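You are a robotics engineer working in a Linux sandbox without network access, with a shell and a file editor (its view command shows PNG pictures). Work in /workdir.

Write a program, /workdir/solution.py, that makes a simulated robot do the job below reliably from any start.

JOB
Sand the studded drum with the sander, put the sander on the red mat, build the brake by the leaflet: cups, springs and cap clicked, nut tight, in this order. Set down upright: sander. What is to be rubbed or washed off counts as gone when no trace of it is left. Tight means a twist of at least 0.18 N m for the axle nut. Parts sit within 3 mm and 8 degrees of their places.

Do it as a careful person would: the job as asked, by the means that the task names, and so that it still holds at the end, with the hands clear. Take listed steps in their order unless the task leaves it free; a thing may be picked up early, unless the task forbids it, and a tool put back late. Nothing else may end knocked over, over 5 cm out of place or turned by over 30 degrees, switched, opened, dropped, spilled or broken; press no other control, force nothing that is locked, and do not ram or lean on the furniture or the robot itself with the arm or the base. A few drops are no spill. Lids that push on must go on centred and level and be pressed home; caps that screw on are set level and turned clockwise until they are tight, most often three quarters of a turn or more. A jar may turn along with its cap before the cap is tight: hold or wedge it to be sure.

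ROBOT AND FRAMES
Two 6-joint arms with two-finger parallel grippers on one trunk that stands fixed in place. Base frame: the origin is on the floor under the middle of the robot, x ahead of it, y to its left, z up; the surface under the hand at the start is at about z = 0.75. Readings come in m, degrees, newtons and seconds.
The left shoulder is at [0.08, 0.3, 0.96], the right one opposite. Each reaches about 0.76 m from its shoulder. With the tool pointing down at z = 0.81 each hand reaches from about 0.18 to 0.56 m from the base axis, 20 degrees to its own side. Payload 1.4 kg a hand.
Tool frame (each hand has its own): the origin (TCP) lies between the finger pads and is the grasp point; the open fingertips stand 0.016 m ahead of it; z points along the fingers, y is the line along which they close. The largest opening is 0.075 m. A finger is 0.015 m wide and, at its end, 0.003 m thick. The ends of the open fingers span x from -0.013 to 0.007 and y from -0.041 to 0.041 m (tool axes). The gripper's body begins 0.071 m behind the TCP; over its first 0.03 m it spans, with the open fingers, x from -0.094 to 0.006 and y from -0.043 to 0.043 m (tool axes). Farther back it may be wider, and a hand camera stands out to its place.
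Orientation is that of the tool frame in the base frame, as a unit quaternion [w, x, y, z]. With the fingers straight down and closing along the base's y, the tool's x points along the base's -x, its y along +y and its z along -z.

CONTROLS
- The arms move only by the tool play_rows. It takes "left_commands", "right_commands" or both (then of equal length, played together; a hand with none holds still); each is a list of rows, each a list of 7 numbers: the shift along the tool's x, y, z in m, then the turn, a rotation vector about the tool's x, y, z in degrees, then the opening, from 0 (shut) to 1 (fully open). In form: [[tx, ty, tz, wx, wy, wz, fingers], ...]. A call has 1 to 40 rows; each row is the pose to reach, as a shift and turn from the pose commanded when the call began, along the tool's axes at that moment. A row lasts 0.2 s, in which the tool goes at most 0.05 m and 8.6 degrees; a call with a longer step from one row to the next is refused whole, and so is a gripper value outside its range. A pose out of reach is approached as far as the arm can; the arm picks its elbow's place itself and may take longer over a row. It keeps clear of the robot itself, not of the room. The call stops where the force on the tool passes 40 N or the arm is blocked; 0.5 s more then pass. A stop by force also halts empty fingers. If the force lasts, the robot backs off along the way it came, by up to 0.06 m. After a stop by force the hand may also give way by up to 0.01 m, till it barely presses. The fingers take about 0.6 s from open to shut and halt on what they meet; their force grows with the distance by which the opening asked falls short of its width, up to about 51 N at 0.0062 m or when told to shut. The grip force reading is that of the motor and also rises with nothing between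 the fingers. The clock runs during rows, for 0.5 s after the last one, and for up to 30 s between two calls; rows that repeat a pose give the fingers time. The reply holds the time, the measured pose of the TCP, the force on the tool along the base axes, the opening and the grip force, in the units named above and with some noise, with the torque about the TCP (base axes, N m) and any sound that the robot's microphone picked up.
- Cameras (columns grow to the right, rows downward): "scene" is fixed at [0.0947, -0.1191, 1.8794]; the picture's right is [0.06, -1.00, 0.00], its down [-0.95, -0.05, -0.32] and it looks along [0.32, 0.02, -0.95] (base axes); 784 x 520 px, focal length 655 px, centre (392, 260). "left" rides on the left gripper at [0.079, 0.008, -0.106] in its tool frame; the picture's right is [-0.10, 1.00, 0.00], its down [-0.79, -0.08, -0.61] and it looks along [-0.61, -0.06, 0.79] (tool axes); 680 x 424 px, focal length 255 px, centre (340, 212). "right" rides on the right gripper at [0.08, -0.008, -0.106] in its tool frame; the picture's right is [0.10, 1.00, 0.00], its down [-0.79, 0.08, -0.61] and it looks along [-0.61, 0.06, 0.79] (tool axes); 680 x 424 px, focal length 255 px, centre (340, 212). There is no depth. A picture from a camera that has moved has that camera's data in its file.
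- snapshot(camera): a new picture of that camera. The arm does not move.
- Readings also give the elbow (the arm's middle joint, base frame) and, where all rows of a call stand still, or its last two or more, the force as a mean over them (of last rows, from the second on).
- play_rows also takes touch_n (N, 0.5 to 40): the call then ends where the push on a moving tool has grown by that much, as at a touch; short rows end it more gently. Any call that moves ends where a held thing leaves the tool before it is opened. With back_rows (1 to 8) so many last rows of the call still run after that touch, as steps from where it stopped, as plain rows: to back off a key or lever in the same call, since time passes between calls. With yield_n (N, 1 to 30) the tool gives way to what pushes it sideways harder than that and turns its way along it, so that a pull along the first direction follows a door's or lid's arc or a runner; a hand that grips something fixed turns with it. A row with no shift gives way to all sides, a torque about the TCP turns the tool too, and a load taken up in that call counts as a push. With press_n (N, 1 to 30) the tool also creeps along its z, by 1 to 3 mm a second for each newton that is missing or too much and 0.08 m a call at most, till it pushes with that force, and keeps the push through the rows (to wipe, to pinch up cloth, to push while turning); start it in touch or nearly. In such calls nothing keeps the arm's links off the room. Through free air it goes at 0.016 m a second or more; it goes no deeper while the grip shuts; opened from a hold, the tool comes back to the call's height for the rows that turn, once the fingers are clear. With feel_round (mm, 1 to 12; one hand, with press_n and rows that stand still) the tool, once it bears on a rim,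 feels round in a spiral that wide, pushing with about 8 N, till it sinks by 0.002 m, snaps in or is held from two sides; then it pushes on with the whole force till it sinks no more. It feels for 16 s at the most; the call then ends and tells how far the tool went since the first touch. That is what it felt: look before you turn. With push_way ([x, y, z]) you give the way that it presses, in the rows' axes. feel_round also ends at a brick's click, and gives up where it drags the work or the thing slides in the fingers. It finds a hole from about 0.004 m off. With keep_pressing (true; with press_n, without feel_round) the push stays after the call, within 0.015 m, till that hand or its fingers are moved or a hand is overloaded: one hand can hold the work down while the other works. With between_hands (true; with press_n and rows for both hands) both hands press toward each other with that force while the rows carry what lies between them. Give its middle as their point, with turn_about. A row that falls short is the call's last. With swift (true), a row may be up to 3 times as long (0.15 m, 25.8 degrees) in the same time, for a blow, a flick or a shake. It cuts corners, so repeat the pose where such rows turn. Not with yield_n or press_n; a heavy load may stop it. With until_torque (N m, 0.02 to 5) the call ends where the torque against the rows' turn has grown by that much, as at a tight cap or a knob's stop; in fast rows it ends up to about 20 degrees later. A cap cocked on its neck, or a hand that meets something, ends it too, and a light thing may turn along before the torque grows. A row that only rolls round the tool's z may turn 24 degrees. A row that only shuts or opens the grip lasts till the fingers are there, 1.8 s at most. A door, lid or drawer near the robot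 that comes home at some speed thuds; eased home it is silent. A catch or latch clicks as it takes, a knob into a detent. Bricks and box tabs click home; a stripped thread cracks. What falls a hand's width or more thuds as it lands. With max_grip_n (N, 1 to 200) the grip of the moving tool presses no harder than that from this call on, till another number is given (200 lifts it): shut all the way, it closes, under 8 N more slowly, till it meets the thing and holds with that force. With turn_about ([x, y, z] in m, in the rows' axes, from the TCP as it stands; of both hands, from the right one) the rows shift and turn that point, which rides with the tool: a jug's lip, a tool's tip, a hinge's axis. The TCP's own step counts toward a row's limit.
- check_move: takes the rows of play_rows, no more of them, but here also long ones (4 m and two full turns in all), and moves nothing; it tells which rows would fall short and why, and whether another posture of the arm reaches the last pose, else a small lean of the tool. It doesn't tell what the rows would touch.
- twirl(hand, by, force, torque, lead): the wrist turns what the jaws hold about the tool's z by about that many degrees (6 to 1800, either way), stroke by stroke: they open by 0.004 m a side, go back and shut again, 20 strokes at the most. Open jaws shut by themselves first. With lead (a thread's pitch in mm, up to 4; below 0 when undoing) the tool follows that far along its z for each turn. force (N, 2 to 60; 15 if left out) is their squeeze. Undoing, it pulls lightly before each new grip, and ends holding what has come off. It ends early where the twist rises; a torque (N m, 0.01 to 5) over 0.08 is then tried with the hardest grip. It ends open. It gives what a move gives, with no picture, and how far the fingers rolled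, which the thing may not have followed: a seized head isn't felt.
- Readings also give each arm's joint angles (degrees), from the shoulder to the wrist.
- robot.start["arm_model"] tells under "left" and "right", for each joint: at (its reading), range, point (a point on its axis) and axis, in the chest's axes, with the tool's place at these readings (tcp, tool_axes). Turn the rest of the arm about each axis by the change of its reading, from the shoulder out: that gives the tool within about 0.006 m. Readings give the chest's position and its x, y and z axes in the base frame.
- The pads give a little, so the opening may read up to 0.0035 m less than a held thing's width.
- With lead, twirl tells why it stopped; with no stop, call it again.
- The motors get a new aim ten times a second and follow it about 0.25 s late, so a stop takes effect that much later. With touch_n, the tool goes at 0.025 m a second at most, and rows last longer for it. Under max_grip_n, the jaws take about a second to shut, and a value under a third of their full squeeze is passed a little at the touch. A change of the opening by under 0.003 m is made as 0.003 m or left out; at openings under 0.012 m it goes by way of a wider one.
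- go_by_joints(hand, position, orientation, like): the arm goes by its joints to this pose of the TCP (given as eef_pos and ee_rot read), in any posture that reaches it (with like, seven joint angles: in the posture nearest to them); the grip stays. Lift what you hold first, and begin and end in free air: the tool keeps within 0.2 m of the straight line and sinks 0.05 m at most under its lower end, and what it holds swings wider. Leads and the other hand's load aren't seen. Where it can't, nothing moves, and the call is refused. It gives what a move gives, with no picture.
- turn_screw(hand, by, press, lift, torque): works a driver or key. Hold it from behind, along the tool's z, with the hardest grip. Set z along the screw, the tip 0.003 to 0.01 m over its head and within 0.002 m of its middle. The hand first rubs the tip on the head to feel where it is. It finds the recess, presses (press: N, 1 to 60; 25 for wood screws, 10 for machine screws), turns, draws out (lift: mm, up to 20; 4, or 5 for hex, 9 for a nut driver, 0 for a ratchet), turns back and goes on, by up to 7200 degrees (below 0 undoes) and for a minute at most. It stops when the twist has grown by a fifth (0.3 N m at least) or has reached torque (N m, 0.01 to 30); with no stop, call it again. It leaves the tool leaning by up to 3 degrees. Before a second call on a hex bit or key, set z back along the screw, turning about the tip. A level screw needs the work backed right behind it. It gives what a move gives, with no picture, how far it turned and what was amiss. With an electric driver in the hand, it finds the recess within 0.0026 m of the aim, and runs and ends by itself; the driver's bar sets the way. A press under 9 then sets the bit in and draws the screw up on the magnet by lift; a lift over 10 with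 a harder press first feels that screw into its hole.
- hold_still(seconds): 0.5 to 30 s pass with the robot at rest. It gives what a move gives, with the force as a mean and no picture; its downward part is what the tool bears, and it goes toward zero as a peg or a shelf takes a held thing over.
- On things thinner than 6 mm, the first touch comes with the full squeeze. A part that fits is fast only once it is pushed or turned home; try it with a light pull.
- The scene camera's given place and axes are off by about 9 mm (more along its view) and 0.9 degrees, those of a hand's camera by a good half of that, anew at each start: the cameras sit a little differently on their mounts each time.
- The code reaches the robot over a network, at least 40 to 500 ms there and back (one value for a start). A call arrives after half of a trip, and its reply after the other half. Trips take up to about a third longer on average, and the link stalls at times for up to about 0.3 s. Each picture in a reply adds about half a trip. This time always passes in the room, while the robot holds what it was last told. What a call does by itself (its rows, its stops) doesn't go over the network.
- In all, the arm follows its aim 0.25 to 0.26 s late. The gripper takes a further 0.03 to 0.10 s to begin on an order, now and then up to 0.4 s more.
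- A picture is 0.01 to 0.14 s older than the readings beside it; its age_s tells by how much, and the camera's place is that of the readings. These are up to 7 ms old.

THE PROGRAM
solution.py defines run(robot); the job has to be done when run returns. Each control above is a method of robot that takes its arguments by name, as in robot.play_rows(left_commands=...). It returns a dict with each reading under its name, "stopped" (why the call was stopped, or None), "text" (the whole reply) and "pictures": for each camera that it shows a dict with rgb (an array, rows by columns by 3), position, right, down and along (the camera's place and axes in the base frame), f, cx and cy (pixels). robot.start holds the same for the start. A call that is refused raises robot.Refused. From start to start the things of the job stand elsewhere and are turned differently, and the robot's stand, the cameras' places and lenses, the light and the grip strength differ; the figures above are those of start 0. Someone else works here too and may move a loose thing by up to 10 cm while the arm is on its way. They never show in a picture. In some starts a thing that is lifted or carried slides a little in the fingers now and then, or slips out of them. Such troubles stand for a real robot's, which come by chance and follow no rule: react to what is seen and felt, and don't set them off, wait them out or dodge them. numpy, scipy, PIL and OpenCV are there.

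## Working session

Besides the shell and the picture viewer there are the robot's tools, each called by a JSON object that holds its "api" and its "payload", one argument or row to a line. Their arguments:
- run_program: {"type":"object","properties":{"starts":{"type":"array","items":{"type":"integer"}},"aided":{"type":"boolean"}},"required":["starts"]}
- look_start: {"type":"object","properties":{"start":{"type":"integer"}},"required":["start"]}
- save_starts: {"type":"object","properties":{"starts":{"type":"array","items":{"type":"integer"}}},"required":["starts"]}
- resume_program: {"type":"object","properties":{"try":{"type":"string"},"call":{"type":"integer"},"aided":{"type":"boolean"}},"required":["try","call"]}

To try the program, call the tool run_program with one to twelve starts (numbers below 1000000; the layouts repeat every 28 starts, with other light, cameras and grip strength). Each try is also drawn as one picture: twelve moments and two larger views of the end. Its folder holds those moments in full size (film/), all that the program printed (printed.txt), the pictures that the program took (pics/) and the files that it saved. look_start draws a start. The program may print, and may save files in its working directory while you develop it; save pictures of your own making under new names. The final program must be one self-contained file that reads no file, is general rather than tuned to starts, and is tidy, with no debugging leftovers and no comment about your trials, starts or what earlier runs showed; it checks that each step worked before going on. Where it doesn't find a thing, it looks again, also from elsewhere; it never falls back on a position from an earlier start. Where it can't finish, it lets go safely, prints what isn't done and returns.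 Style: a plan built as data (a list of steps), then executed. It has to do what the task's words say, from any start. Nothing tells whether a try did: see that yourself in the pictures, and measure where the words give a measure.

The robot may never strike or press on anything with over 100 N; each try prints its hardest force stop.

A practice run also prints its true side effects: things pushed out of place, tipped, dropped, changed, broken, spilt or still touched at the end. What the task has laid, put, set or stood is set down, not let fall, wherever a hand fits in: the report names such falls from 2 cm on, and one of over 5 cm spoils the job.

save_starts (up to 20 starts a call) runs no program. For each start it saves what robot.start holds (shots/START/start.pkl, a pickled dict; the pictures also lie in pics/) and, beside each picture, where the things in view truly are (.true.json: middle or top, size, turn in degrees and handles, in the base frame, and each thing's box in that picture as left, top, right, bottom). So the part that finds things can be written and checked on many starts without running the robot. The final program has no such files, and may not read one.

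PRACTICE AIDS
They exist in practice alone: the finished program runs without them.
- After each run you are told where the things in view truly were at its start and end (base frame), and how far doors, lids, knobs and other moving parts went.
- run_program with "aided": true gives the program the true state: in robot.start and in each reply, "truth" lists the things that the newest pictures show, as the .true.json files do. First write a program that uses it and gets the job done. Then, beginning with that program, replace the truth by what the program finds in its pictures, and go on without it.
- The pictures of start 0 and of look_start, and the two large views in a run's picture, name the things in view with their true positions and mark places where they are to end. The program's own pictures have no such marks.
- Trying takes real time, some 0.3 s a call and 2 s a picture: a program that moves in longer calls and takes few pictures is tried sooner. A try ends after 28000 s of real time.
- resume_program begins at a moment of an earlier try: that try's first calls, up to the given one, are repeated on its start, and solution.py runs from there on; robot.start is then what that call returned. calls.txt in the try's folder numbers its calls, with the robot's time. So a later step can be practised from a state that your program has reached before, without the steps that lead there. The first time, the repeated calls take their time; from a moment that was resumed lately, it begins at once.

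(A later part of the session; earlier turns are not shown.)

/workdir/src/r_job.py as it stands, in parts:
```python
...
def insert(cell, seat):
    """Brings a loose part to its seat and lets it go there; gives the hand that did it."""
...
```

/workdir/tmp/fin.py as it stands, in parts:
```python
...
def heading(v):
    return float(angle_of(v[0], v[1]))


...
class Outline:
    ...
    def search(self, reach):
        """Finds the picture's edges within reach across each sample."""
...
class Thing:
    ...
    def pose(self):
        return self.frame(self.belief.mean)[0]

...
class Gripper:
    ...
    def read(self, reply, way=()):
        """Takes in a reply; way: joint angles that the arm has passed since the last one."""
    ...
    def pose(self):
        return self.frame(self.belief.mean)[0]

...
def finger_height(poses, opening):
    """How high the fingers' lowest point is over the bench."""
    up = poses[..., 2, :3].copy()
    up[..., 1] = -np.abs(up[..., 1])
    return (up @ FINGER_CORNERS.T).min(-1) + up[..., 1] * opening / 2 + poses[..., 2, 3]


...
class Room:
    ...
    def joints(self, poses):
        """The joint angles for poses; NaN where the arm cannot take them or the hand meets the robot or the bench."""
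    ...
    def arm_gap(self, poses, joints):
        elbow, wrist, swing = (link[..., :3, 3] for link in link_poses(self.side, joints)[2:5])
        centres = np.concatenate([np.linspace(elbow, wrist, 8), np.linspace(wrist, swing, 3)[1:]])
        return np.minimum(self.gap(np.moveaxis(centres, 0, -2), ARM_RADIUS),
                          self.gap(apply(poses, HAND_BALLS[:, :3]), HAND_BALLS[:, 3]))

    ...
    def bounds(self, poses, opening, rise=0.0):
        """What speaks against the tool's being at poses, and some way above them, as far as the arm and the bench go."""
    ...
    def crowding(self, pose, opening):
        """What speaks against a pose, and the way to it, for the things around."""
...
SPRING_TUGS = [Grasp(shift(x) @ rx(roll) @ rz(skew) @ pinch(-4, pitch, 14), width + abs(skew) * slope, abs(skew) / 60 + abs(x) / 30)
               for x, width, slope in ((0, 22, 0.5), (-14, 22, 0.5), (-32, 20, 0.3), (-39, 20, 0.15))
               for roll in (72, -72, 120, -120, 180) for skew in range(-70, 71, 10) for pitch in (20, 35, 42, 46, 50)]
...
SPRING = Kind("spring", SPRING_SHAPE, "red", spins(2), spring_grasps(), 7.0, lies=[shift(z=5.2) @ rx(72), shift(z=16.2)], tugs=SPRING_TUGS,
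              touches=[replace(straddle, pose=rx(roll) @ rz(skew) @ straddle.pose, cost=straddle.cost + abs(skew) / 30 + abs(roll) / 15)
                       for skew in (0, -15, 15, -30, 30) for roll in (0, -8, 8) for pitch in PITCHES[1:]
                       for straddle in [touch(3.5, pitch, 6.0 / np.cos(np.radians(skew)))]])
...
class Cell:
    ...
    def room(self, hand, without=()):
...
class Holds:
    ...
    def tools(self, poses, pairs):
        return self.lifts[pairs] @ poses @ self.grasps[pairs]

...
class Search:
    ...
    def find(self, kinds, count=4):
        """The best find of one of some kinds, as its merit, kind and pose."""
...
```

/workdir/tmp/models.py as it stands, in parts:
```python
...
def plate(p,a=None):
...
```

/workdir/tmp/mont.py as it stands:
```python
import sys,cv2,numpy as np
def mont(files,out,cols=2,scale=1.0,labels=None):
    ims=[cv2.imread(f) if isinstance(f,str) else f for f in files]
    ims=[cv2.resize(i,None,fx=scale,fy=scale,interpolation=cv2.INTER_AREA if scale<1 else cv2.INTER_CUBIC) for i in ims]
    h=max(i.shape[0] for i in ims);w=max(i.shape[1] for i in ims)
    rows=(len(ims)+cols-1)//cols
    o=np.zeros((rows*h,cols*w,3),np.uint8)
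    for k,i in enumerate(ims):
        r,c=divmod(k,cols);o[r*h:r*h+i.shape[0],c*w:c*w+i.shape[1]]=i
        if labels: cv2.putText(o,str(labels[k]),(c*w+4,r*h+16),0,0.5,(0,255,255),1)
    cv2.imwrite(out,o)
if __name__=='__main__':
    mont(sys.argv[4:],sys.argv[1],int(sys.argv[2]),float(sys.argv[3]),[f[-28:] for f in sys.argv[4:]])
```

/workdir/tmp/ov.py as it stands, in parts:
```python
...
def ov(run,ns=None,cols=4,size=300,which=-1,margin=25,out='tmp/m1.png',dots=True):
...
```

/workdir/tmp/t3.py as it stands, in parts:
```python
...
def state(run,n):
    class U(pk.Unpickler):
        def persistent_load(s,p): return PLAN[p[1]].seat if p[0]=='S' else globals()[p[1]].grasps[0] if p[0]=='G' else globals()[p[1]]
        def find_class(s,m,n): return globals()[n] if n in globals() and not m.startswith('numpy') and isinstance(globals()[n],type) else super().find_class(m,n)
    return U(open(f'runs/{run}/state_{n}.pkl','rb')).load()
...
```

```bash
cd /workdir && cat tmp/ov.py | head -40; python tmp/ov.py 069_start72 401,403,423,444,446,462 "cols=3,size=420"; cat src/f_parts.py
```

```text
import sys
from tools import *
def ov(run,ns=None,cols=4,size=300,which=-1,margin=25,out='tmp/m1.png',dots=True):
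    C=calls(run); ims=[]; last=None
    for name,kw,r in C:
        if name=='snapshot': last=r
        if name=='overlay' and (ns is None or kw['n'] in ns):
            im=unpack(last['pictures'][kw['side']])['rgb'][...,::-1]; px=kw['px']
            k=[i for i,n in enumerate(kw['names']) if n!='plate' and len(px[i])] or [0]
            a=px[k[0]] if len(px[k[0]]) else np.array([[340,212.]]); a=a.clip(0,[680,424]); c=(a.min(0)+a.max(0))/2; r=np.ptp(a,axis=0).max()/2+margin; z=size/(2*r)
            M=np.array([[-1/z,0,c[0]+r],[0,-1/z,c[1]+r]]); o=cv2.warpAffine(im.copy(),M,(size,size),flags=cv2.INTER_CUBIC|cv2.WARP_INVERSE_MAP)
            o=(255*(o/255.)**.8).astype(np.uint8)
            for i,p in enumerate(px if dots else []):
                for q in p: cv2.circle(o,tuple(((c+r-q)*z*16).round().astype(int).tolist()),9,[(0,255,0),(255,0,255),(255,255,0),(0,200,255)][i%4],-1,cv2.LINE_AA,4)
            cv2.putText(o,str(kw['n'])+('' if kw['good'] else ' BAD'),(3,14),0,.5,(0,255,255),1); ims.append(o)
    mont(ims,out,min(cols,len(ims)))
if __name__=='__main__':
    run=sys.argv[1] if sys.argv[1]!='-' else sorted(os.listdir('runs'))[-1]
    ov(run,[int(x) for x in sys.argv[2].split(',')] if len(sys.argv)>2 else None,**eval('dict('+(sys.argv[3] if len(sys.argv)>3 else '')+')'))
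# ---------------------------------------------------------------------------------------------
# The things of the job. The plate's x points from the anchor pins to the cylinder's pocket.
# ---------------------------------------------------------------------------------------------

DECK, COLLAR_TOP, SHOULDER_TOP, SPINDLE_TOP = 45.3, 70.5, 137.9, 156.4
ANCHOR, HOLD_DOWN, SPRING_HOLE, POCKET = (-55.2, 16.1), (0.1, 56.45), (37.0, 43.3), 56.0
ANCHOR_TOP, HOLD_DOWN_TOP, SHOE_WEB, DRUM_FOOT = 66.4, 68.7, 59.3, 42.7

SPINDLE = lathe([(0, DECK, 0), (14, DECK, 1), (14, COLLAR_TOP, 1), (9.93, COLLAR_TOP, 0), (9.93, SHOULDER_TOP - 1, 1),
                 (8.93, SHOULDER_TOP, 1), (6.6, SHOULDER_TOP, 0), (6.6, SPINDLE_TOP - 1.5, 1), (5.1, SPINDLE_TOP, 1),
                 (0, SPINDLE_TOP, 0)], GREY)
PLATE_SHAPE = joined(
    lathe([(0, 36.3, 0), (100.45, 36.3, 1), (100.45, 45.3, 1), (97.55, 45.3, 3), (97.55, 38.2, 0), (71.8, 38.2, 0),
           (71.8, DECK, 0), (0, DECK, 0)], OLIVE, 96, 3),
    SPINDLE,
    *(pin(4.92, DECK, ANCHOR_TOP, 2, GREY).placed(shift(ANCHOR[0], s * ANCHOR[1])) for s in (1, -1)),
    *(pin(2.24, DECK, HOLD_DOWN_TOP, 1, GREY).placed(shift(HOLD_DOWN[0], s * HOLD_DOWN[1])) for s in (1, -1)),
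    unmatched(prism(box(-75, 75, -75, 75), 0, 11, RED)))

BARREL_HEIGHT = 16.0
CYLINDER_BOOT = lathe([(0, 13.1, 0), (9.45, 13.1, 0), (9.45, 16.55, 1), (6.95, 18.95, 1), (0, 18.95, 0)], BLACK)
CYLINDER_SHAPE = joined(
    joined(lathe([(0, -13.1, 0), (9.8, -13.1, 2), (10.85, -12.1, 1), (10.85, 12.1, 1), (9.8, 13.1, 2), (0, 13.1, 0)], STEEL),
           CYLINDER_BOOT, CYLINDER_BOOT.placed(rx(180))).placed(shift(z=BARREL_HEIGHT) @ ry(90)),
    prism(box(-11.75, 11.75, -9.6, 9.6), 0, 10.1, STEEL, marks=(1, 2)))

# The right shoe about the plate's axis, with z = 0 in the middle of its web; the left one is the same turned over.
SHOE_SHAPE = joined(
    prism(np.r_[arc(66, 207.3, 333.7, 24), [(64.1, -20.3), (48.5, -20.3)], arc(45.3, 324.5, 215, 16),
                arc(10.4, 23.4, 203.9, 5, (-55, -15.7))], -1.4, 1.4, BLACK, [ring(5.37, 20, (-55, -15.7))], (1, 1), 1.5),
    prism(np.r_[arc(68.5, 207.3, 333.7, 24), arc(66, 333.7, 207.3, 24)], -14, 14, BLACK, marks=(1, 1)),
    prism(np.r_[arc(71.9, 211.8, 329.5, 24), arc(68.5, 329.5, 211.8, 24)], -13.5, 13.5, CREAM, marks=(1, 3))
).placed(shift(-0.07, -0.88) @ rz(-0.49))

CUP_SHAPE = lathe([(2.75, 0, 0), (8.5, 0, 0), (8.5, 1.8, 1), (6.3, 1.8, 0), (6.3, 10.2, 0), (8.5, 10.2, 0), (8.5, 12, 3),
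                   (2.75, 12, 3), (2.75, 0, 0)], BRASS, 48, 1.5)

# The spring about its coil's middle, hooks down.
SPRING_HOOK = rod((24, 0, 0.2), (42.6, 0, -5.05), 1.3, RED) + rod((42.6, 0, -5.05), (43.3, 0, -13), 1.3, RED)
SPRING_COIL = lathe([(0, -24, 0), (5.1, -24, 1), (5.1, 24, 1), (0, 24, 0)], RED).placed(ry(90))
SPRING_SHAPE = joined(SPRING_COIL, SPRING_HOOK, SPRING_HOOK.placed(rz(180)))
HOOK_LINE = np.array([(s * 43, 0, z) for s in (1, -1) for z in np.linspace(-5.5, -12, 5)])

BEARING_SHAPE = lathe([(10.1, 0, 0), (21, 0, 0), (21, 12, 3), (18.45, 12, 3), (18.45, 11.4, 0), (13.15, 11.4, 0),
                       (13.15, 12, 3), (10.1, 12, 3), (10.1, 0, 0)], STEEL)
SPACER_SHAPE = lathe([(10.3, 0, 0), (13.35, 0, 1), (13.35, 44, 2), (10.3, 44, 3), (10.3, 0, 0)], BLACK)
WASHER_SHAPE = lathe([(7.4, 0, 0), (16, 0, 0), (16, 3, 3), (7.4, 3, 3), (7.4, 0, 0)], STEEL)
NUT_SHAPE = prism(ring(12.6, 6), 0, 12, BRASS, [ring(7.2, 24)], (1, 3), 1.5)
CAP_SHAPE = lathe([(0, 0, 0), (29.5, 0, 0), (29.5, 7.3, 3), (24.85, 7.3, 0), (24.85, 25.4, 3), (20.5, 30, 1), (0, 30, 0)], STEEL)

CONE = np.array([(74.85, 45.1), (48.5, 66.8)])
STUD, STUD_WIDTH, STUD_ANGLES = 38.05, 9.2, (45, 135, 225, 315)
DRUM_SHAPE = joined(
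    unmatched(lathe([(0, 0, 0), (94, 0, 0), (94, 12, 0), (89, 44, 0), (*CONE[0], 0), (*CONE[1], 0), (0, 60, 0)], STEEL)),
    lathe([(*CONE[1], 0), (47.5, 66, 0), (27.8, 66, 0), (27.8, 95, 1), (26.8, 96, 2), (21.15, 96, 2), (21.15, 85.1, 0),
           (14.7, 85.1, 2), (14.7, 60, 0), (0, 60, 0)], STEEL),
    *(pin(STUD_WIDTH / 2, 66, 87.4, 0.3, GOLD).placed(rz(angle) @ shift(STUD)) for angle in STUD_ANGLES))

SANDER_SHAPE = (prism(box(-30, 30, -16, 16), 0, 15.1, BLACK, marks=(1, 1))
                + prism(box(-28.5, 28.5, -14, 14), 15.1, 36, YELLOW, marks=(2, 1)))
MAT_SHAPE = prism(box(-48, 48, -36, 36), 0, 5, RED, marks=(1, 1), spacing=3)

RACK_SHAPE = joined(prism(box(-45, 45, -16, 16), 0, 10.7, CREAM),
                    *(prism(box(x - 2, x + 2, -16, 16), 10.7, 14, CREAM, marks=(0, 2)) for x in (-38, -22, 22, 38)))
STAND_SHAPE = lathe([(0, 0, 0), (30, 0, 0), (30, 3, 0), (11, 3, 0), (11, 12, 0), (0, 12, 0)], CREAM)
LEAFLET_SHAPE = (prism([(-96, 0), (-94, 0), (55, 265), (53, 265)], -210, 210, WHITE, marks=(1, 1), spacing=6)
                 + unmatched(prism([(-90, 0), (96, 0), (45, 170)], -205, 205, WHITE))).placed(rx(90))
```

View /workdir/tmp/m1.png

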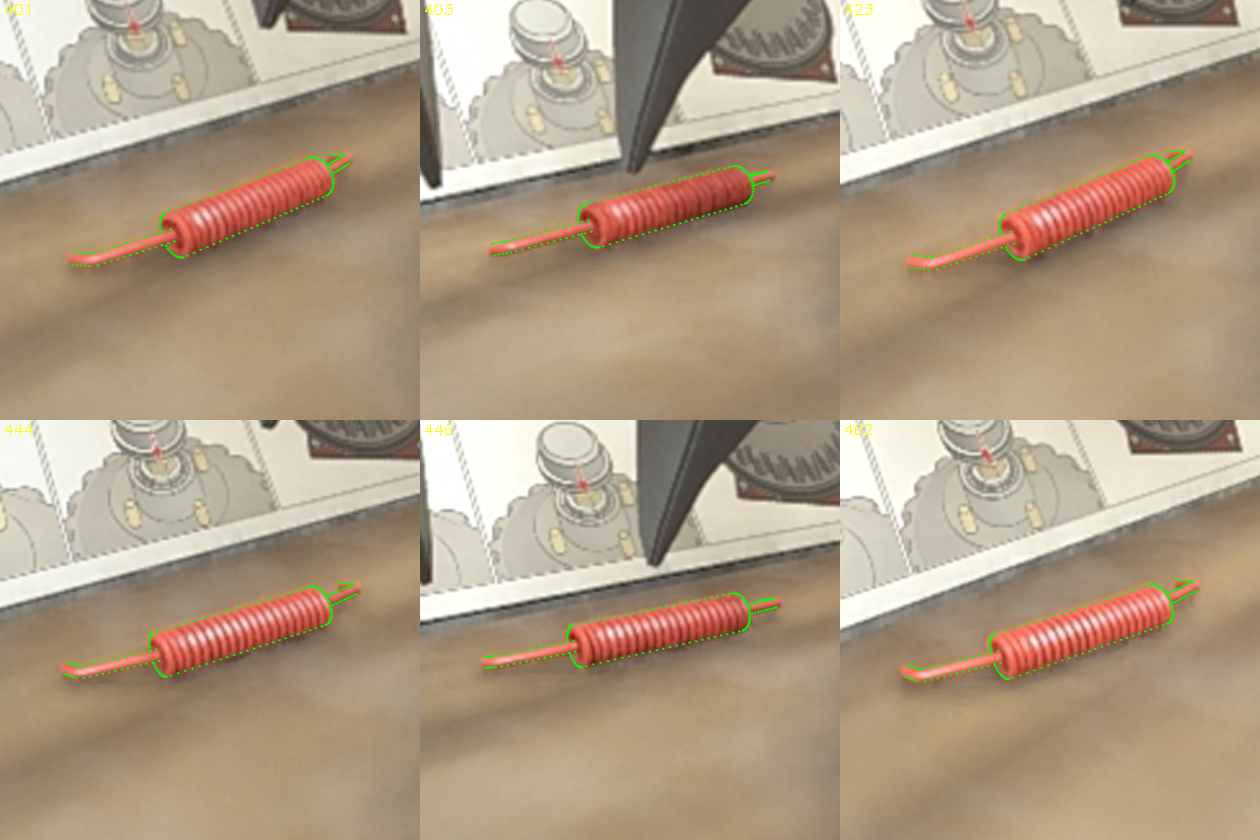

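```bash
cd /workdir && cat tmp/t3.py; cat tmp/tools.py | head -30; for r in runs/06[0-9]_* runs/05[0-9]_*; do [ -f $r/log.txt ] && python - $r <<'EOF'
import sys,re
L=open(sys.argv[1]+'/log.txt').read().split('\n')
for i,l in enumerate(L):
    if '] tug ' in l:
        ch=next((x for x in L[i::-1] if '] choose' in x),''); tk=L[i-1]
        nm='return' if 'spring' in tk else 'wheel' if 'cylinder' in tk else 'dust'
        b=next((x for x in L[i::-1] if '   T (' in x and nm in x),''); a=next((x for x in L[i:] if '   T (' in x and nm in x),'')
        f=lambda s: re.sub(r'\s+',' ',s[s.find("('"):]).replace("'return', ",'')[:42]
        print(sys.argv[1][5:],ch.split('choose')[-1],re.search(r'opening \S+',tk).group(0) if 'opening' in tk else '',f(b),f(a))
EOF
done
```

```text
from vw import *
import pickle as pk
def state(run,n):
    class U(pk.Unpickler):
        def persistent_load(s,p): return PLAN[p[1]].seat if p[0]=='S' else globals()[p[1]].grasps[0] if p[0]=='G' else globals()[p[1]]
        def find_class(s,m,n): return globals()[n] if n in globals() and not m.startswith('numpy') and isinstance(globals()[n],type) else super().find_class(m,n)
    return U(open(f'runs/{run}/state_{n}.pkl','rb')).load()
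if __name__=='__main__':
  V,tr=views('061_start14',36,43); t0=time.time(); P=shift(551.7,123.2)
  S=Search(P,WORK_AREA,V,[NS(kind=PLATE,pose=P)]); m,k,p=S.find([LEAFLET]); print(m,pose_step(inv(P)@p),S.last,time.time()-t0)
  for run,st,a,b,place in (('061_start6',399,439,447,(0,0,0)),('061_start21',406,539,548,(577,117,0)),('061_start25',355,580,588,(569,172,0))):
    cell=state(run,st); V,tr=views(run,a,b); t0=time.time()
    sp=[t for t in cell.things if t.kind is SPRING]; 
    T=[(p[:3,3].round(),) for k,p in tr if k is SPRING]
    if not any(place): place=[q[0] for q in T if q[0][2]<30][0]*[1,1,0]
    others=[t for t in cell.things if t.kind is not SPRING]+[max(sp,key=lambda t:-min(np.linalg.norm(t.pose[:2,3]-q[0][:2]) for q in T))]
    m,k,p=Search(cell.plate.pose,WORK_AREA,V,others).find([SPRING]); print(run,len(V),m,p[:3,3],time.time()-t0)
    R=Rummage(np.array(place),V,others,'spring'); m,k,p=R.find([SPRING]); print(m,apply(p,k.middle),heading(p[:,0]),lean(p),R.last,T,time.time()-t0)
import sys,json,glob,pickle,os,time
import numpy as np,cv2
sys.path.insert(0,'/workdir/tmp')
from mont import mont
np.set_printoptions(precision=2,suppress=True,linewidth=200)
G={}
for f in sorted(glob.glob('/workdir/src/[a-z]_*.py')): exec(compile(open(f).read(),f,'exec'),globals())
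def load(f):
    c=json.load(open(f.replace('.png','.json'))); c['rgb']=cv2.imread(f)[...,::-1]; p=Picture(c); p.file=f; return p
def overlay(pic,items,zoom=3,crop=None,flip=True,margin=20,col=None,vis=True):
    """items: list of (shape,pose in camera)"""
    faces=[apply(p,s.faces) for s,p in items]
    px=[]
    for k,(s,p) in enumerate(items):
        i=s.edges(inv(p)[:3,3]); P=apply(p,s.points[i]); P=P[P[:,2]>10]
        if vis: P=P[~hidden(P,np.concatenate(faces),2.5)]
        px.append(pic.project(P))
    if crop is None:
        a=px[0] if len(px[0]) else np.array([[340,212.]]); crop=[*(np.maximum(a.min(0)-margin,0)).astype(int),*np.minimum(a.max(0)+margin,pic.size).astype(int)]
    x0,y0,x1,y1=crop
    if x1<=x0+2 or y1<=y0+2: x0,y0,x1,y1=0,0,*pic.size
    im=cv2.resize(pic.rgb[y0:y1,x0:x1,::-1],None,fx=zoom,fy=zoom,interpolation=cv2.INTER_CUBIC)
    cols=[(0,255,0),(255,0,255),(255,255,0),(0,200,255),(255,100,0)]
    for k,a in enumerate(px):
        for q in a: cv2.circle(im,tuple((((q-[x0,y0]+0.5)*zoom-0.5)*16).round().astype(int).tolist()),10 if zoom<5 else 16,cols[k%5],-1,cv2.LINE_AA,4)
    return np.ascontiguousarray(im[::-1,::-1]) if flip else im
def finger_blind(pic,side):
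    g=cv2.GaussianBlur(pic.rgb,(0,0),1).astype(int)
    m=np.zeros(g.shape[:2],np.uint8)
    for poly in ([[270,175],[282,200],[280,424],[100,424],[110,310]],[[412,165],[398,190],[400,424],[580,424],[580,300]]):
060_start1  2.6 left 131.8 opening 8.5 ([738, 347, 4], -35.0, 72) ([688, 344, 4], 6.0, 72)
060_start1  1.7 left 71.2 opening 8.5 ([671, 388, 4], 89.0, 72) ([656, 371, 4], 29.0, 72)
061_start21  2.8 left 123.9 opening 20.0 ('wheel ', [795, 331, 13], -169.0, 0) ('wheel ', [746, 333, 14], -158.0, 0)
061_start25  1.3 left 141.3 opening 8.6 ([708, 381, 4], -94.0, 72) ([707, 396, 4], -154.0, 72)
061_start25  1.0 left 95.5 opening 8.9 ([707, 396, 4], -154.0, 72) ([676, 401, 16], -147.0, 155)
061_start25  0.9 left 109.9 opening 8.9 ([676, 401, 16], -147.0, 155) ([631, 407, 7], -155.0, 120)
061_start27  2.3 left 64.6 opening 0.0 ([705, 288, 4], 70.0, 72) ([723, 241, 4], -36.0, 72)
061_start27  1.2 left 87.1 opening 8.6 ([723, 241, 4], -36.0, 72) ([676, 242, 4], -16.0, 72)
061_start27  0.5 left 103.3 opening 8.6 ([676, 242, 4], -16.0, 72) ([645, 258, 4], -16.0, 72)
063_start21  1.9 left 101.5 opening 1.5 ([778, 400, 4], 5.0, 72) ([726, 401, 4], 21.0, 72)
063_start21  0.9 left 87.1 opening 8.8 ([726, 401, 4], 21.0, 72) ([680, 398, 4], 1.0, 72)
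063_start21  0.4 left 103.3 opening 9.5 ([680, 398, 4], 1.0, 72) ([628, 392, 4], 2.0, 72)
064_start25  1.3 left 141.3 opening 8.6 ([708, 381, 4], -94.0, 72) ([707, 400, 4], -154.0, 72)
064_start25  1.2 left 116.6 opening 8.6 ([707, 400, 4], -154.0, 72) ([659, 398, 4], -176.0, 72)
067_start32  1.1 left 75.1 opening 8.0 ([680, 239, 4], 98.0, 72) ([633, 239, 4], 146.0, 72)
067_start38  3.3 left 127.6 opening 20.5 ('wheel ', [639, 86, 14], -36.0, 0) ('wheel ', [616, 122, 14], -47.0, 0)
068_start49  2.8 left 123.9 opening 19.8 ('wheel ', [795, 331, 13], -169.0, 0) ('wheel ', [746, 332, 14], -157.0, 0)
068_start49  2.0 left 101.5 opening 1.5 ([778, 400, 4], 5.0, 72) ([723, 398, 4], 20.0, 72)
068_start49  0.8 left 87.1 opening 9.0 ([723, 398, 4], 20.0, 72) ([674, 393, 4], 0.0, 72)
068_start49  0.5 left 103.3 opening 9.5 ([674, 393, 4], 0.0, 72) ([623, 393, 4], 1.0, 72)
069_start56  0.5 left 116.6 opening 8.8 ([724, 267, 4], -31.0, 72) ([675, 286, 4], -12.0, 72)
069_start56  0.6 left 103.3 opening 9.8 ([675, 286, 4], -12.0, 72) ([625, 290, 4], -12.0, 72)
069_start57  2.5 left 131.8 opening 8.5 ([738, 347, 4], -35.0, 72) ([685, 348, 4], 6.0, 72)
069_start57  0.4 left 103.3 opening 8.9 ([685, 348, 4], 6.0, 72) ([635, 334, 4], 7.0, 72)
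069_start72  4.4 left 123.9 opening 20.2 ('wheel ', [790, 369, 13], 2.0, 0) ('wheel ', [745, 347, 14], -6.0, 0)
069_start72  3.4 left 141.3 opening 0.0 ([681, 127, 4], -93.0, 72) ([682, 127, 4], -94.0, 72)
069_start72  3.8 left 141.3 opening 0.0 ([682, 127, 4], -94.0, 72) ([687, 127, 4], -97.0, 72)
069_start72  3.3 left 145.9 opening 0.0 ([687, 127, 4], -97.0, 72) ([694, 127, 4], -102.0, 72)
069_start72  4.8 left 145.9 opening 0.0 ([694, 127, 4], -102.0, 72) 
```

```bash
cd /workdir && ls runs/069_start72/*.pkl; cat src/d_kin.py; cat > tmp/t72.py <<'EOF'
from t3 import *
import t3
def LOG(*a): print(*a)
import tools, vw
tools.LOG=LOG; vw.LOG=LOG
cell=state('069_start72',399)
sp=min([t for t in cell.things if t.kind is SPRING],key=lambda t:t.pose[1,3])
print(sp.pose.round(2), cell.plate.pose[:3,3])
rooms={h:cell.room(h,[sp]) for h in cell.hands}
P=[(x,roll,skew,pitch) for x in (0,-14,-32,-39) for roll in (72,-72,120,-120,180) for skew in range(-70,71,10) for pitch in (20,35,42,46,50)]
h=cell.hands[0]; R=rooms[h]; out=[]
for p,g in zip(P,SPRING_TUGS):
    for t in SPRING.turns:
        T=sp.pose@t@g.pose; op=min(g.width+7,75)
        b=R.bounds(T[None],np.array([op]))[0]
        if b<np.inf: out.append((b+g.cost,R.crowding(T,op),p,finger_height(T,op),heading(T[:3,2]),R.arm_gap(T,R.joints(T)),R.joints(T)))
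for o in sorted(out,key=lambda o:o[0])[:30]: print(*[np.round(a,1) if not isinstance(a,tuple) else a for a in o])
EOF
cd tmp && OMP_NUM_THREADS=1 python -c "
import os; os.chdir('/workdir'); import sys; sys.path.insert(0,'tmp'); exec(open('tmp/t72.py').read())"
```

```text
runs/069_start72/calls.pkl
runs/069_start72/state_141.pkl
runs/069_start72/state_152.pkl
runs/069_start72/state_227.pkl
runs/069_start72/state_259.pkl
runs/069_start72/state_288.pkl
runs/069_start72/state_364.pkl
runs/069_start72/state_399.pkl
runs/069_start72/state_69.pkl

# ---------------------------------------------------------------------------------------------
# The arms' kinematics. Joints: base, shoulder, elbow, wrist pitch, wrist swing, roll.
# ---------------------------------------------------------------------------------------------

SIDES = {"left": 1, "right": -1}
UPPER_ARM, FOREARM, FOREARM_BEND, WRIST = 264.0, 252.3, 13.78, 74.0
FULL_STRETCH = 515.0   # from the shoulder to the wrist
TCP_FROM_WRIST = np.array([44.0, 0.0, 166.4])
LINK_MASSES = {1: (1.2, (0, 0, 132)), 2: (0.8, (0, 0, 130)), 3: (0.4, (-20, 0, 50)), 4: (0.4, (0, 0, 20)),
               5: (0.7, (10, 0, 80))}


def shoulder(side):
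    return np.array([60.0, 300.0 * SIDES[side], 210.0])


def link_poses(side, joints):
    """The poses of the six links, each with its origin on its joint's axis, and of the tool."""
    s, joints = SIDES[side], np.moveaxis(joints, -1, 0)
    steps = (shift(*shoulder(side)) @ rz(-s * joints[0]), shift(20) @ ry(joints[1]),
             shift(z=UPPER_ARM) @ ry(joints[2] - FOREARM_BEND), shift(z=FOREARM) @ ry(joints[3] + FOREARM_BEND),
             shift(z=WRIST) @ rx(s * (90 - joints[4])), rz(-s * joints[5]), shift(*TCP_FROM_WRIST))
    return list(itertools.accumulate(steps, np.matmul))


def forward(side, joints):
    return link_poses(side, joints)[-1]


def inverse(side, pose, short=0.0):
    """The joint angles for one or many poses of the tool, elbow up; NaN where the arm falls short by more than is allowed."""
    s = SIDES[side]
    x, y, z = np.moveaxis(pose[..., :3, 3] - pose[..., :3, :3] @ TCP_FROM_WRIST - shoulder(side), -1, 0)
    base = angle_of(x, y)
    local = rz(-base) @ pose
    pitch = angle_of(local[..., 2, 2], local[..., 0, 2]) % 360
    local = ry(-pitch) @ local
    swing = angle_of(local[..., 2, 2], -local[..., 1, 2])
    local = rx(-swing) @ local
    roll = angle_of(local[..., 0, 0], local[..., 1, 0])
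    out = np.hypot(x, y) - 20 - WRIST * np.sin(np.radians(pitch))
    up = z - WRIST * np.cos(np.radians(pitch))
    span = np.hypot(out, up)
    cosine = (span.clip(20, FULL_STRETCH) ** 2 - UPPER_ARM ** 2 - FOREARM ** 2) / (2 * UPPER_ARM * FOREARM)
    bend = np.arccos(np.where(span < FULL_STRETCH + short, cosine, np.nan))
    upper = angle_of(up, out) - angle_of(UPPER_ARM + FOREARM * cosine, FOREARM * np.sin(bend))
    elbow = np.degrees(bend) + FOREARM_BEND
    return np.stack([-s * base, upper, elbow, pitch - upper - elbow, 90 - s * swing, -s * roll], -1)


def screws(side, links):
    """Columns: the motion, in the base's axes, for one degree of each joint."""
    s = SIDES[side]
    axes = np.array([link[:3, k] * sign for link, k, sign in zip(links, (2, 1, 1, 1, 0, 2), (-s, 1, 1, 1, -s, -s))])
    return np.c_[np.radians(np.cross([link[:3, 3] for link in links[:6]], axes)), axes].T


def joint_torques(side, joints, force, point, torque=(0.0, 0.0, 0.0)):
    """What a force (N) at a point of the tool and a torque (N m) come to at the joints."""
    moment = np.cross(point, force) / 1000 + torque
    return screws(side, link_poses(side, joints)).T @ np.r_[np.degrees(force) / 1000, moment]


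def weight_torques(side, joints):
    links = link_poses(side, joints)
    motions, torques = screws(side, links), np.zeros(6)
    for k, (mass, centre) in LINK_MASSES.items():
        force = -9.81 * mass * UP
        torques[:k + 1] += motions[:, :k + 1].T @ np.r_[np.degrees(force), np.cross(apply(links[k], centre), force)] / 1000
    return torques


[[ -0.04   0.31  -0.95 678.  ]
 [ -1.    -0.01   0.04 127.32]
 [ -0.     0.95   0.31   4.91]
 [  0.     0.     0.     1.  ]] [545.72  71.81   0.03]
1.4 inf (0, -72, 50, 50) 0.9 -42.4 -6.9 [ 10.3  67.5  61.8   5.8  66.  -21.9]
1.4 inf (0, -72, 60, 46) 0.9 -32.4 1.5 [ 12.6  67.2  60.4   8.5  75.8 -14. ]
1.5 inf (0, -72, 60, 50) 0.9 -32.4 -6.8 [ 12.2  65.1  67.5  -0.4  74.6 -13.3]
1.5 inf (0, -72, 70, 46) 0.9 -22.4 -17.4 [14.3 65.9 63.4  5.4 84.2 -5.6]
1.5 inf (0, -72, 70, 50) 0.9 -22.4 -9.3 [14.2 63.9 70.4 -3.6 83.7 -5.3]
1.5 inf (0, -72, 50, 46) 0.9 -42.4 1.4 [ 10.9  69.9  54.3  14.7  67.9 -23. ]
1.5 inf (0, -72, 70, 42) 0.9 -22.4 -19.5 [14.5 68.9 54.8 14.9 84.7 -5.9]
1.5 inf (0, -72, 40, 50) 0.9 -52.4 -13.7 [  8.8  71.7  52.2  15.7  58.1 -31.5]
1.6 inf (0, -72, 60, 42) 0.9 -32.4 3.3 [ 12.9  70.4  51.5  18.2  77.1 -14.7]
1.9 inf (0, 72, -70, 50) 0.9 17.6 -13.8 [ 21.8  69.9  56.3  11.6 119.   27.9]
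1.9 inf (0, -72, 50, 42) 0.9 -42.4 10.6 [ 11.5  73.6  44.5  24.6  69.9 -23.9]
1.9 inf (-14, -72, 50, 50) 0.9 -42.4 -12.0 [  8.9  67.1  62.5   5.9  65.  -23.1]
1.9 inf (-14, -72, 60, 46) 0.9 -32.4 4.8 [ 11.1  66.6  61.5   8.3  74.8 -15.1]
1.9 inf (-14, -72, 60, 50) 0.9 -32.4 -5.0 [ 10.7  64.6  68.4  -0.6  73.5 -14.3]
1.9 inf (-14, -72, 50, 46) 0.9 -42.4 -2.7 [  9.5  69.4  55.2  14.8  67.  -24.2]
2.0 inf (-14, -72, 70, 46) 0.9 -22.4 -4.5 [12.9 65.2 64.8  4.8 83.1 -6.6]
2.0 inf (-14, -72, 70, 50) 0.9 -22.4 -6.0 [12.7 63.3 71.6 -4.1 82.5 -6.3]
2.0 inf (-14, -72, 70, 42) 0.9 -22.4 -5.8 [13.1 68.1 56.4 14.2 83.7 -6.9]
2.0 inf (0, -72, 40, 46) 0.9 -52.4 -3.5 [  9.5  74.8  43.4  24.9  60.7 -32.8]
2.0 inf (-14, -72, 40, 50) 0.9 -52.4 -14.6 [  7.3  71.4  52.6  16.3  57.1 -32.8]
2.0 inf (-14, -72, 60, 42) 0.9 -32.4 8.4 [ 11.5  69.7  52.9  17.7  76.2 -15.8]
2.1 inf (0, 72, -70, 46) 0.9 17.6 -21.0 [ 21.1  72.6  48.2  20.7 116.7  29.2]
2.3 inf (-14, -72, 50, 42) 0.9 -42.4 7.4 [ 10.1  72.9  45.8  24.4  69.  -25.1]
2.4 inf (-14, -72, 40, 46) 0.9 -52.4 -4.3 [  8.1  74.4  44.2  25.3  59.8 -34.1]
2.5 inf (-14, 72, -70, 50) 0.9 17.6 -21.7 [ 23.2  71.5  52.9  14.  120.   29.1]
2.5 inf (0, 72, -60, 50) 0.9 27.6 -15.0 [ 23.2  76.1  42.3  25.  126.3  38.4]
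2.6 inf (-32, -72, 50, 50) 0.9 -42.4 -14.4 [  7.   66.7  63.1   6.4  63.6 -24.6]
2.6 inf (-32, -72, 60, 46) 0.9 -32.4 3.9 [  9.2  66.   62.7   8.1  73.5 -16.6]
2.6 inf (-32, -72, 50, 46) 0.9 -42.4 -4.3 [  7.6  68.9  56.1  15.   65.8 -25.7]
2.6 inf (-32, -72, 60, 50) 0.9 -32.4 -3.4 [  8.8  64.1  69.4  -0.6  72.1 -15.7]
```

```bash
cd /workdir && tmp/lg 069_79 770 812 "." 170 | tail -32; ls runs/069_start79/*.pkl | tail -3
```

```text
[787] look l drum:0.62/308 bearing:0.78/176 f0.82 s1.6 
[789] look l drum:0.62/296 bearing:0.77/158 f0.80 s1.8 
[790] on [-0.9 2.2 10.8]
[791] bear 10 [-0.7 -0.8 3.8] [-0.5 0.3 -0.3]
[792] bear 18 [-4.9 1.8 3 ] [-1.2 -0.3 -2.2]
[793] bear 25 [-4.7 1.5 -0.9] [-0.4 0.8 -4.8]
[794] bear 29 [3.5 -0.8 6.9] [-0.2 0.2 -6.2]
[795] bear 29 [0.6 -0.8 5.8] [-0.4 0.1 -6 ]
[798] look l drum:0.63/348 bearing:0.79/159 f0.82 s2.1 
[798] sits [-0.6 -0.3 1.6] 1.7 T[495,120,134]/-87/2
[798] sits [-0.6 -0.3 1.6] 1.7 T[495,120,134]/-87/2
[798] saved before 14 798
[798] STEP 14 lay the washer on t 1332.6 cpu 152.6
[798] FAILED lay the washer on the washer is out of reach fit:2979 insert:2941 fetch:1761 tug:1695 best_hold:1552
[801] moved l 10 0.3 1.4
[802] look l drum:0.57/179 f0.72 s0.9 
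[803] moved l 7 0.2 0.5
[804] look l drum:0.41/7 f0.80 s0.9 
[805] moved l 23 0.2 1.8
[806] look s drum:0.69/395 f0.69 s2.0 
[806] again 0 washer False 2.01 [309.3 89.2 13.5]
[806] perched False 2.00 [309.1 88.9 14.3 -1.6 0.9 -0 ]
[806] FAILED lay the washer on the washer is out of reach fit:2979 insert:2941 fetch:1761 tug:1695 best_hold:1552
[807] moved l 26 0.5 1.1
[808] look l drum:0.54/167 f0.74 s1.3 
[809] moved l 7 0.5 1.9
[810] look l drum:0.00/0 f0.80 s0.3 
[811] moved l 23 0.2 1.1
[812] look s drum:0.69/396 f0.69 s1.6 
[812] again 0 washer False 1.98 [309.3 89.1 13.5]
[812] perched False 2.01 [308.9 88.7 14.6 -2.2 1.1 0 ]
[812] FAILED lay the washer on the washer is out of reach fit:2979 insert:2941 fetch:1761 tug:1695 best_hold:1552
runs/069_start79/state_69.pkl
runs/069_start79/state_741.pkl
runs/069_start79/state_798.pkl
```

```bash
cd /workdir && tmp/lg 069_76 835 960 "STEP|route|took|sink|bear|sits|on |level|FAILED|HEARD|choose" 170 | head -70
```

```text
[854] sits [0.1 -0.1 0.2] 0.0 T[495,-80,91]/108/0
[854] STEP 13 press the outer bearing into the hub t 1405.5 cpu 142.2
[854] route bearing 1.5 62 r22@[505 186 0]:0.4 r22@[493 -77 127]:1.1
[857] look r bearing:0.79/204 f0.82 s2.1 
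[859] look r bearing:0.78/204 f0.82 s2.8 
[861] took bearing right off [0.2 -0.9 0.3 0.1 0.3 -0.1] opening 40.6 [-1.2 -1 0.5]
[863] look r bearing:0.61/177 f0.83 s1.2 
[863] route bearing 1.0 11 r1@[499 182 29]:0.0 r1@[493 -77 127]:1.0
[865] look r drum:0.56/315 bearing:0.58/177 f0.80 s5.2 
[869] look r drum:0.48/238 bearing:0.57/145 f0.79 s2.3 
[871] sink [-4 0.] 3.0 [-3 -0.2 5.8] [-0.2 -0.3 -0.2] [-0.6 -1.4 5.5] T[495,-80,140]/-2/4 
[873] look r drum:0.45/220 bearing:0.57/145 f0.79 s3.3 
[878] sink [0 0.] 3.0 [0.5 -0.6 10.5] [0.3 -0.6 -0.3] [-0.9 -1.2 5.5] T[498,-79,146]/-1/6 
[879] sink [0 0.] 3.0 [1.1 0.5 9.8] [0.3 -0.6 -0 ] [-4.3 -2.5 4.4] T[498,-79,145]/-1/1 
[879] level 134.1 []
[882] sink [-1 -0.5] 3.0 [-0.2 0.6 9.9] [0.3 -0.5 0.2] [-1 0.6 4.9] T[497,-77,145]/-1/1 
[883] sink [-1 -0.5] 3.0 [0.1 0.6 9.5] [0.5 -0.6 -0 ] [-4.2 -2 7 ] T[497,-77,145]/-1/1 
[884] bear 10 [1 1.5 4.8] [0.9 -0.9 0.6]
[885] bear 18 [-0.4 0.5 3.5] [1.7 -1.4 0.6]
[886] bear 25 [-3.9 -2.9 3.6] [0.9 0.5 1.1]
[891] look r drum:0.57/208 bearing:0.68/170 f0.81 s3.0 
[891] sits [1 0.8 12.8] 0.1 T[498,-78,145]/-2/1
[891] sits [1 0.8 12.8] 0.1 T[498,-78,145]/-2/1
[891] choose 0.3 right 160.0
[893] look r drum:0.56/300 bearing:0.76/204 f0.81 s3.1 
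[895] look r drum:0.52/299 bearing:0.72/195 f0.82 s4.1 
[899] on [-1.3 0.3 11.6]
[900] bear 10 [-4.8 -0.8 6.7] [-0.1 -0.2 -0.2]
[901] bear 18 [-7.1 -4.2 2 ] [-0.1 0.4 -0.3]
[902] bear 25 [5.1 1.8 4.6] [-0.2 0.4 0.7]
[903] bear 29 [0.5 0.8 3.3] [-0.6 0.4 0.4]
[904] bear 29 [0.8 -0.2 8.1] [-0.4 -0.1 -0.4]
[907] look r drum:0.58/307 bearing:0.78/204 f0.80 s4.3 
[907] sits [1.6 1.2 12.2] 0.2 T[498,-78,145]/-2/1
[907] sits [1.6 1.2 12.2] 0.2 T[498,-78,145]/-2/1
[907] choose 0.3 right 160.0
[909] look r drum:0.53/302 bearing:0.75/204 f0.83 s3.3 
[911] look r drum:0.53/300 bearing:0.73/191 f0.83 s2.2 
[912] on [-2.3 0.2 11.9]
[913] bear 10 [2.6 2.2 3.1] [0.3 -0.6 0 ]
[914] bear 18 [3 0.3 4.8] [0.2 -0.3 -0.2]
[915] bear 25 [-0.9 -0.3 -0.6] [-1.5 -0.3 0.9]
[916] bear 29 [3.1 0.1 6.3] [-2.2 -0.4 -0.2]
[917] bear 29 [-5.6 -2.3 0.7] [-1.8 -0.4 -0.8]
[920] look r drum:0.56/305 bearing:0.77/204 f0.81 s4.1 
[920] sits [1.5 1.1 12.2] 0.2 T[498,-78,145]/-2/1
[920] sits [1.5 1.1 12.2] 0.2 T[498,-78,145]/-2/1
[920] choose 0.3 right 160.0
[922] look r drum:0.56/303 bearing:0.77/198 f0.82 s2.8 
[924] look r drum:0.54/300 bearing:0.73/184 f0.81 s1.9 
[931] on [-2.1 -0.1 11.7]
[932] bear 10 [1.7 1.2 7.9] [-0.3 0.1 -0.2]
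[933] bear 18 [2.2 -0.2 5.5] [-0 -0.1 0.6]
[934] bear 25 [-0.3 1.4 5.4] [-0.2 -0.2 0.7]
[935] bear 29 [-1.7 -1.3 6.3] [0.1 -0.2 -0.2]
[936] bear 29 [-2.8 -0.7 1.9] [0 -0.5 0.6]
[939] look r drum:0.56/313 bearing:0.77/204 f0.81 s4.2 
[939] sits [1.9 1 11.8] 0.2 T[498,-78,145]/-1/1
[939] sits [1.9 1 11.8] 0.2 T[498,-78,145]/-1/1
[939] choose 0.3 right 160.0
[941] look r drum:0.56/301 bearing:0.77/200 f0.81 s2.7 
[943] look r drum:0.54/300 bearing:0.72/185 f0.82 s2.2 
[947] on [-1.1 0.5 12.3]
[948] bear 10 [-4.2 -1.8 -0.5] [-0.1 0 0.1]
[949] bear 18 [-6 -2.2 2.3] [0.2 -0.1 -0.5]
[950] bear 25 [2.2 1.9 4.9] [0 -0.2 0.5]
[951] bear 29 [2.3 -0.1 7.2] [-0.1 0.2 -0.3]
[952] bear 29 [-6.2 -2.6 1.7] [-0.2 0.6 -0.6]
[955] look r drum:0.58/314 bearing:0.77/204 f0.80 s3.9 
[955] sits [2 0.8 11.7] 0.3 T[498,-78,145]/-1/1
```

```bash
cd /workdir && python tmp/ov.py 069_start76 865,869,873,891,893,907 "cols=3,size=420"; tmp/lg 069_76 815 856 "look|sits|STEP|saved|again" 170
```

```text
[838] look l drum:0.51/166 f0.74 s1.8 
[839] look r drum:0.52/175 f0.74 s3.0 
[840] look s drum:0.66/21 f0.66 s0.5 
[853] look l drum:0.56/343 f0.60 s1.6 
[854] look r drum:0.53/325 f0.66 s2.6 
[854] sits [0.1 -0.1 0.2] 0.0 T[495,-80,91]/108/0
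[854] saved before 13 854
[854] STEP 13 press the outer bearing into the hub t 1405.5 cpu 142.2
```

View /workdir/tmp/m1.png

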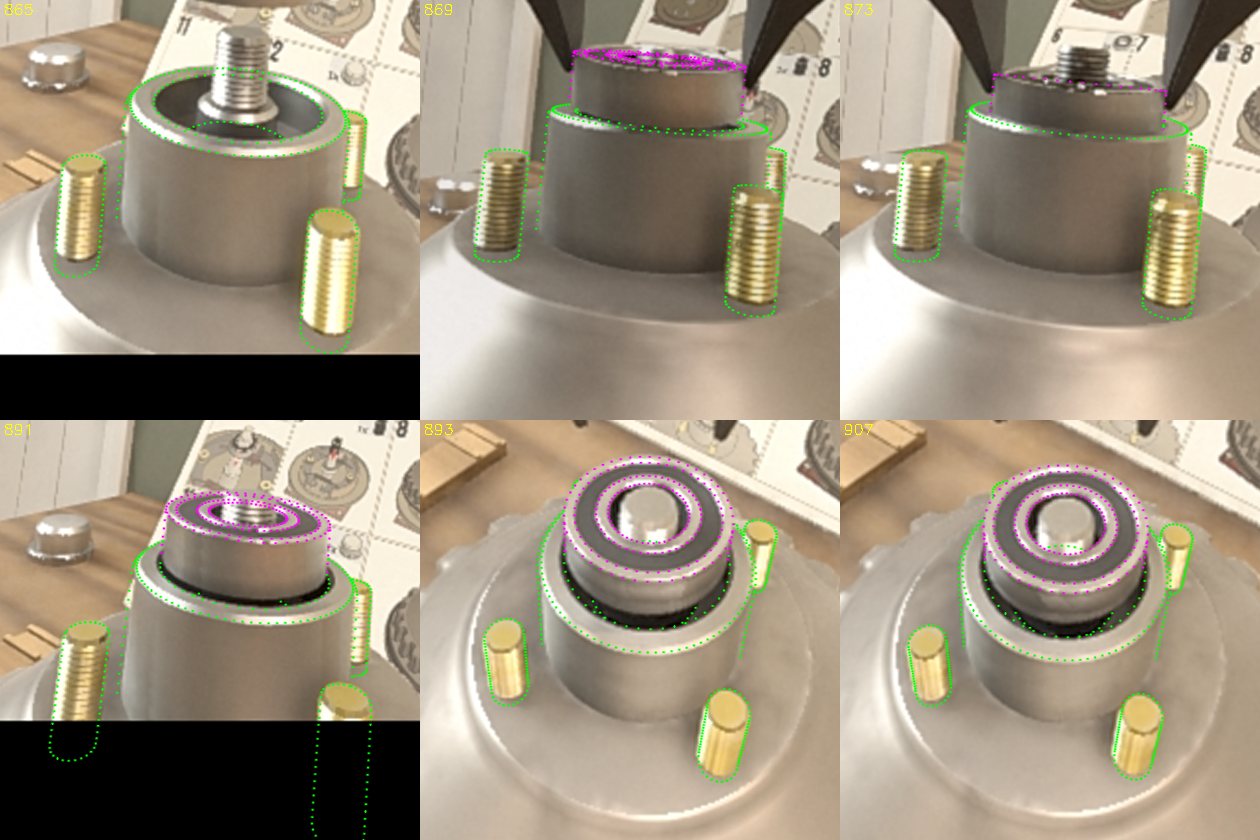

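```bash
cd /workdir && cat > tmp/hubv.py <<'EOF'
import sys,re,glob
from ov import *
ims=[]
for run in sys.argv[1:]:
    L=open(f'runs/{run}/log.txt').read().split('\n')
    i=next(k for k,l in enumerate(L) if 'STEP 13' in l)
    ns=[int(re.match(r'\[(\d+)',l).group(1)) for l in L[i:i+60] if 'look' in l and 'drum:' in l][:2]
    print(run,[l[:70] for l in L[i:i+60] if 'look' in l and 'drum:' in l][:2])
    ov(run,ns,2,340,out='tmp/m2.png'); ims.append(cv2.imread('tmp/m2.png'))
mont(ims,'tmp/m1.png',2)
EOF
cd /workdir && OMP_NUM_THREADS=1 python tmp/hubv.py 069_start56 069_start57 069_start64 069_start65 069_start67 069_start79
```

```text
069_start56 ['[886] look l drum:0.59/316 bearing:0.74/181 f0.82 s2.5 ', '[890] look l drum:0.56/304 bearing:0.75/153 f0.83 s2.0 ']
069_start57 ['[1218] look l drum:0.59/357 bearing:0.76/191 f0.81 s2.9 ', '[1223] look l drum:0.57/291 bearing:0.75/183 f0.81 s3.4 ']
069_start64 ['[928] look r drum:0.52/364 bearing:0.77/190 f0.82 s2.2 ', '[932] look r drum:0.52/270 bearing:0.71/169 f0.82 s4.4 ']
069_start65 ['[810] look r drum:0.50/322 bearing:0.68/172 f0.80 s5.7 ', '[815] look r drum:0.52/248 bearing:0.56/138 f0.79 s4.7 ']
069_start67 ['[764] look r drum:0.57/341 bearing:0.77/191 f0.81 s1.8 ', '[768] look r drum:0.56/284 bearing:0.77/191 f0.82 s3.7 ']
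069_start79 ['[757] look r drum:0.64/321 bearing:0.78/193 f0.79 s2.7 ', '[763] look r drum:0.55/236 bearing:0.76/158 f0.78 s2.2 ']
```

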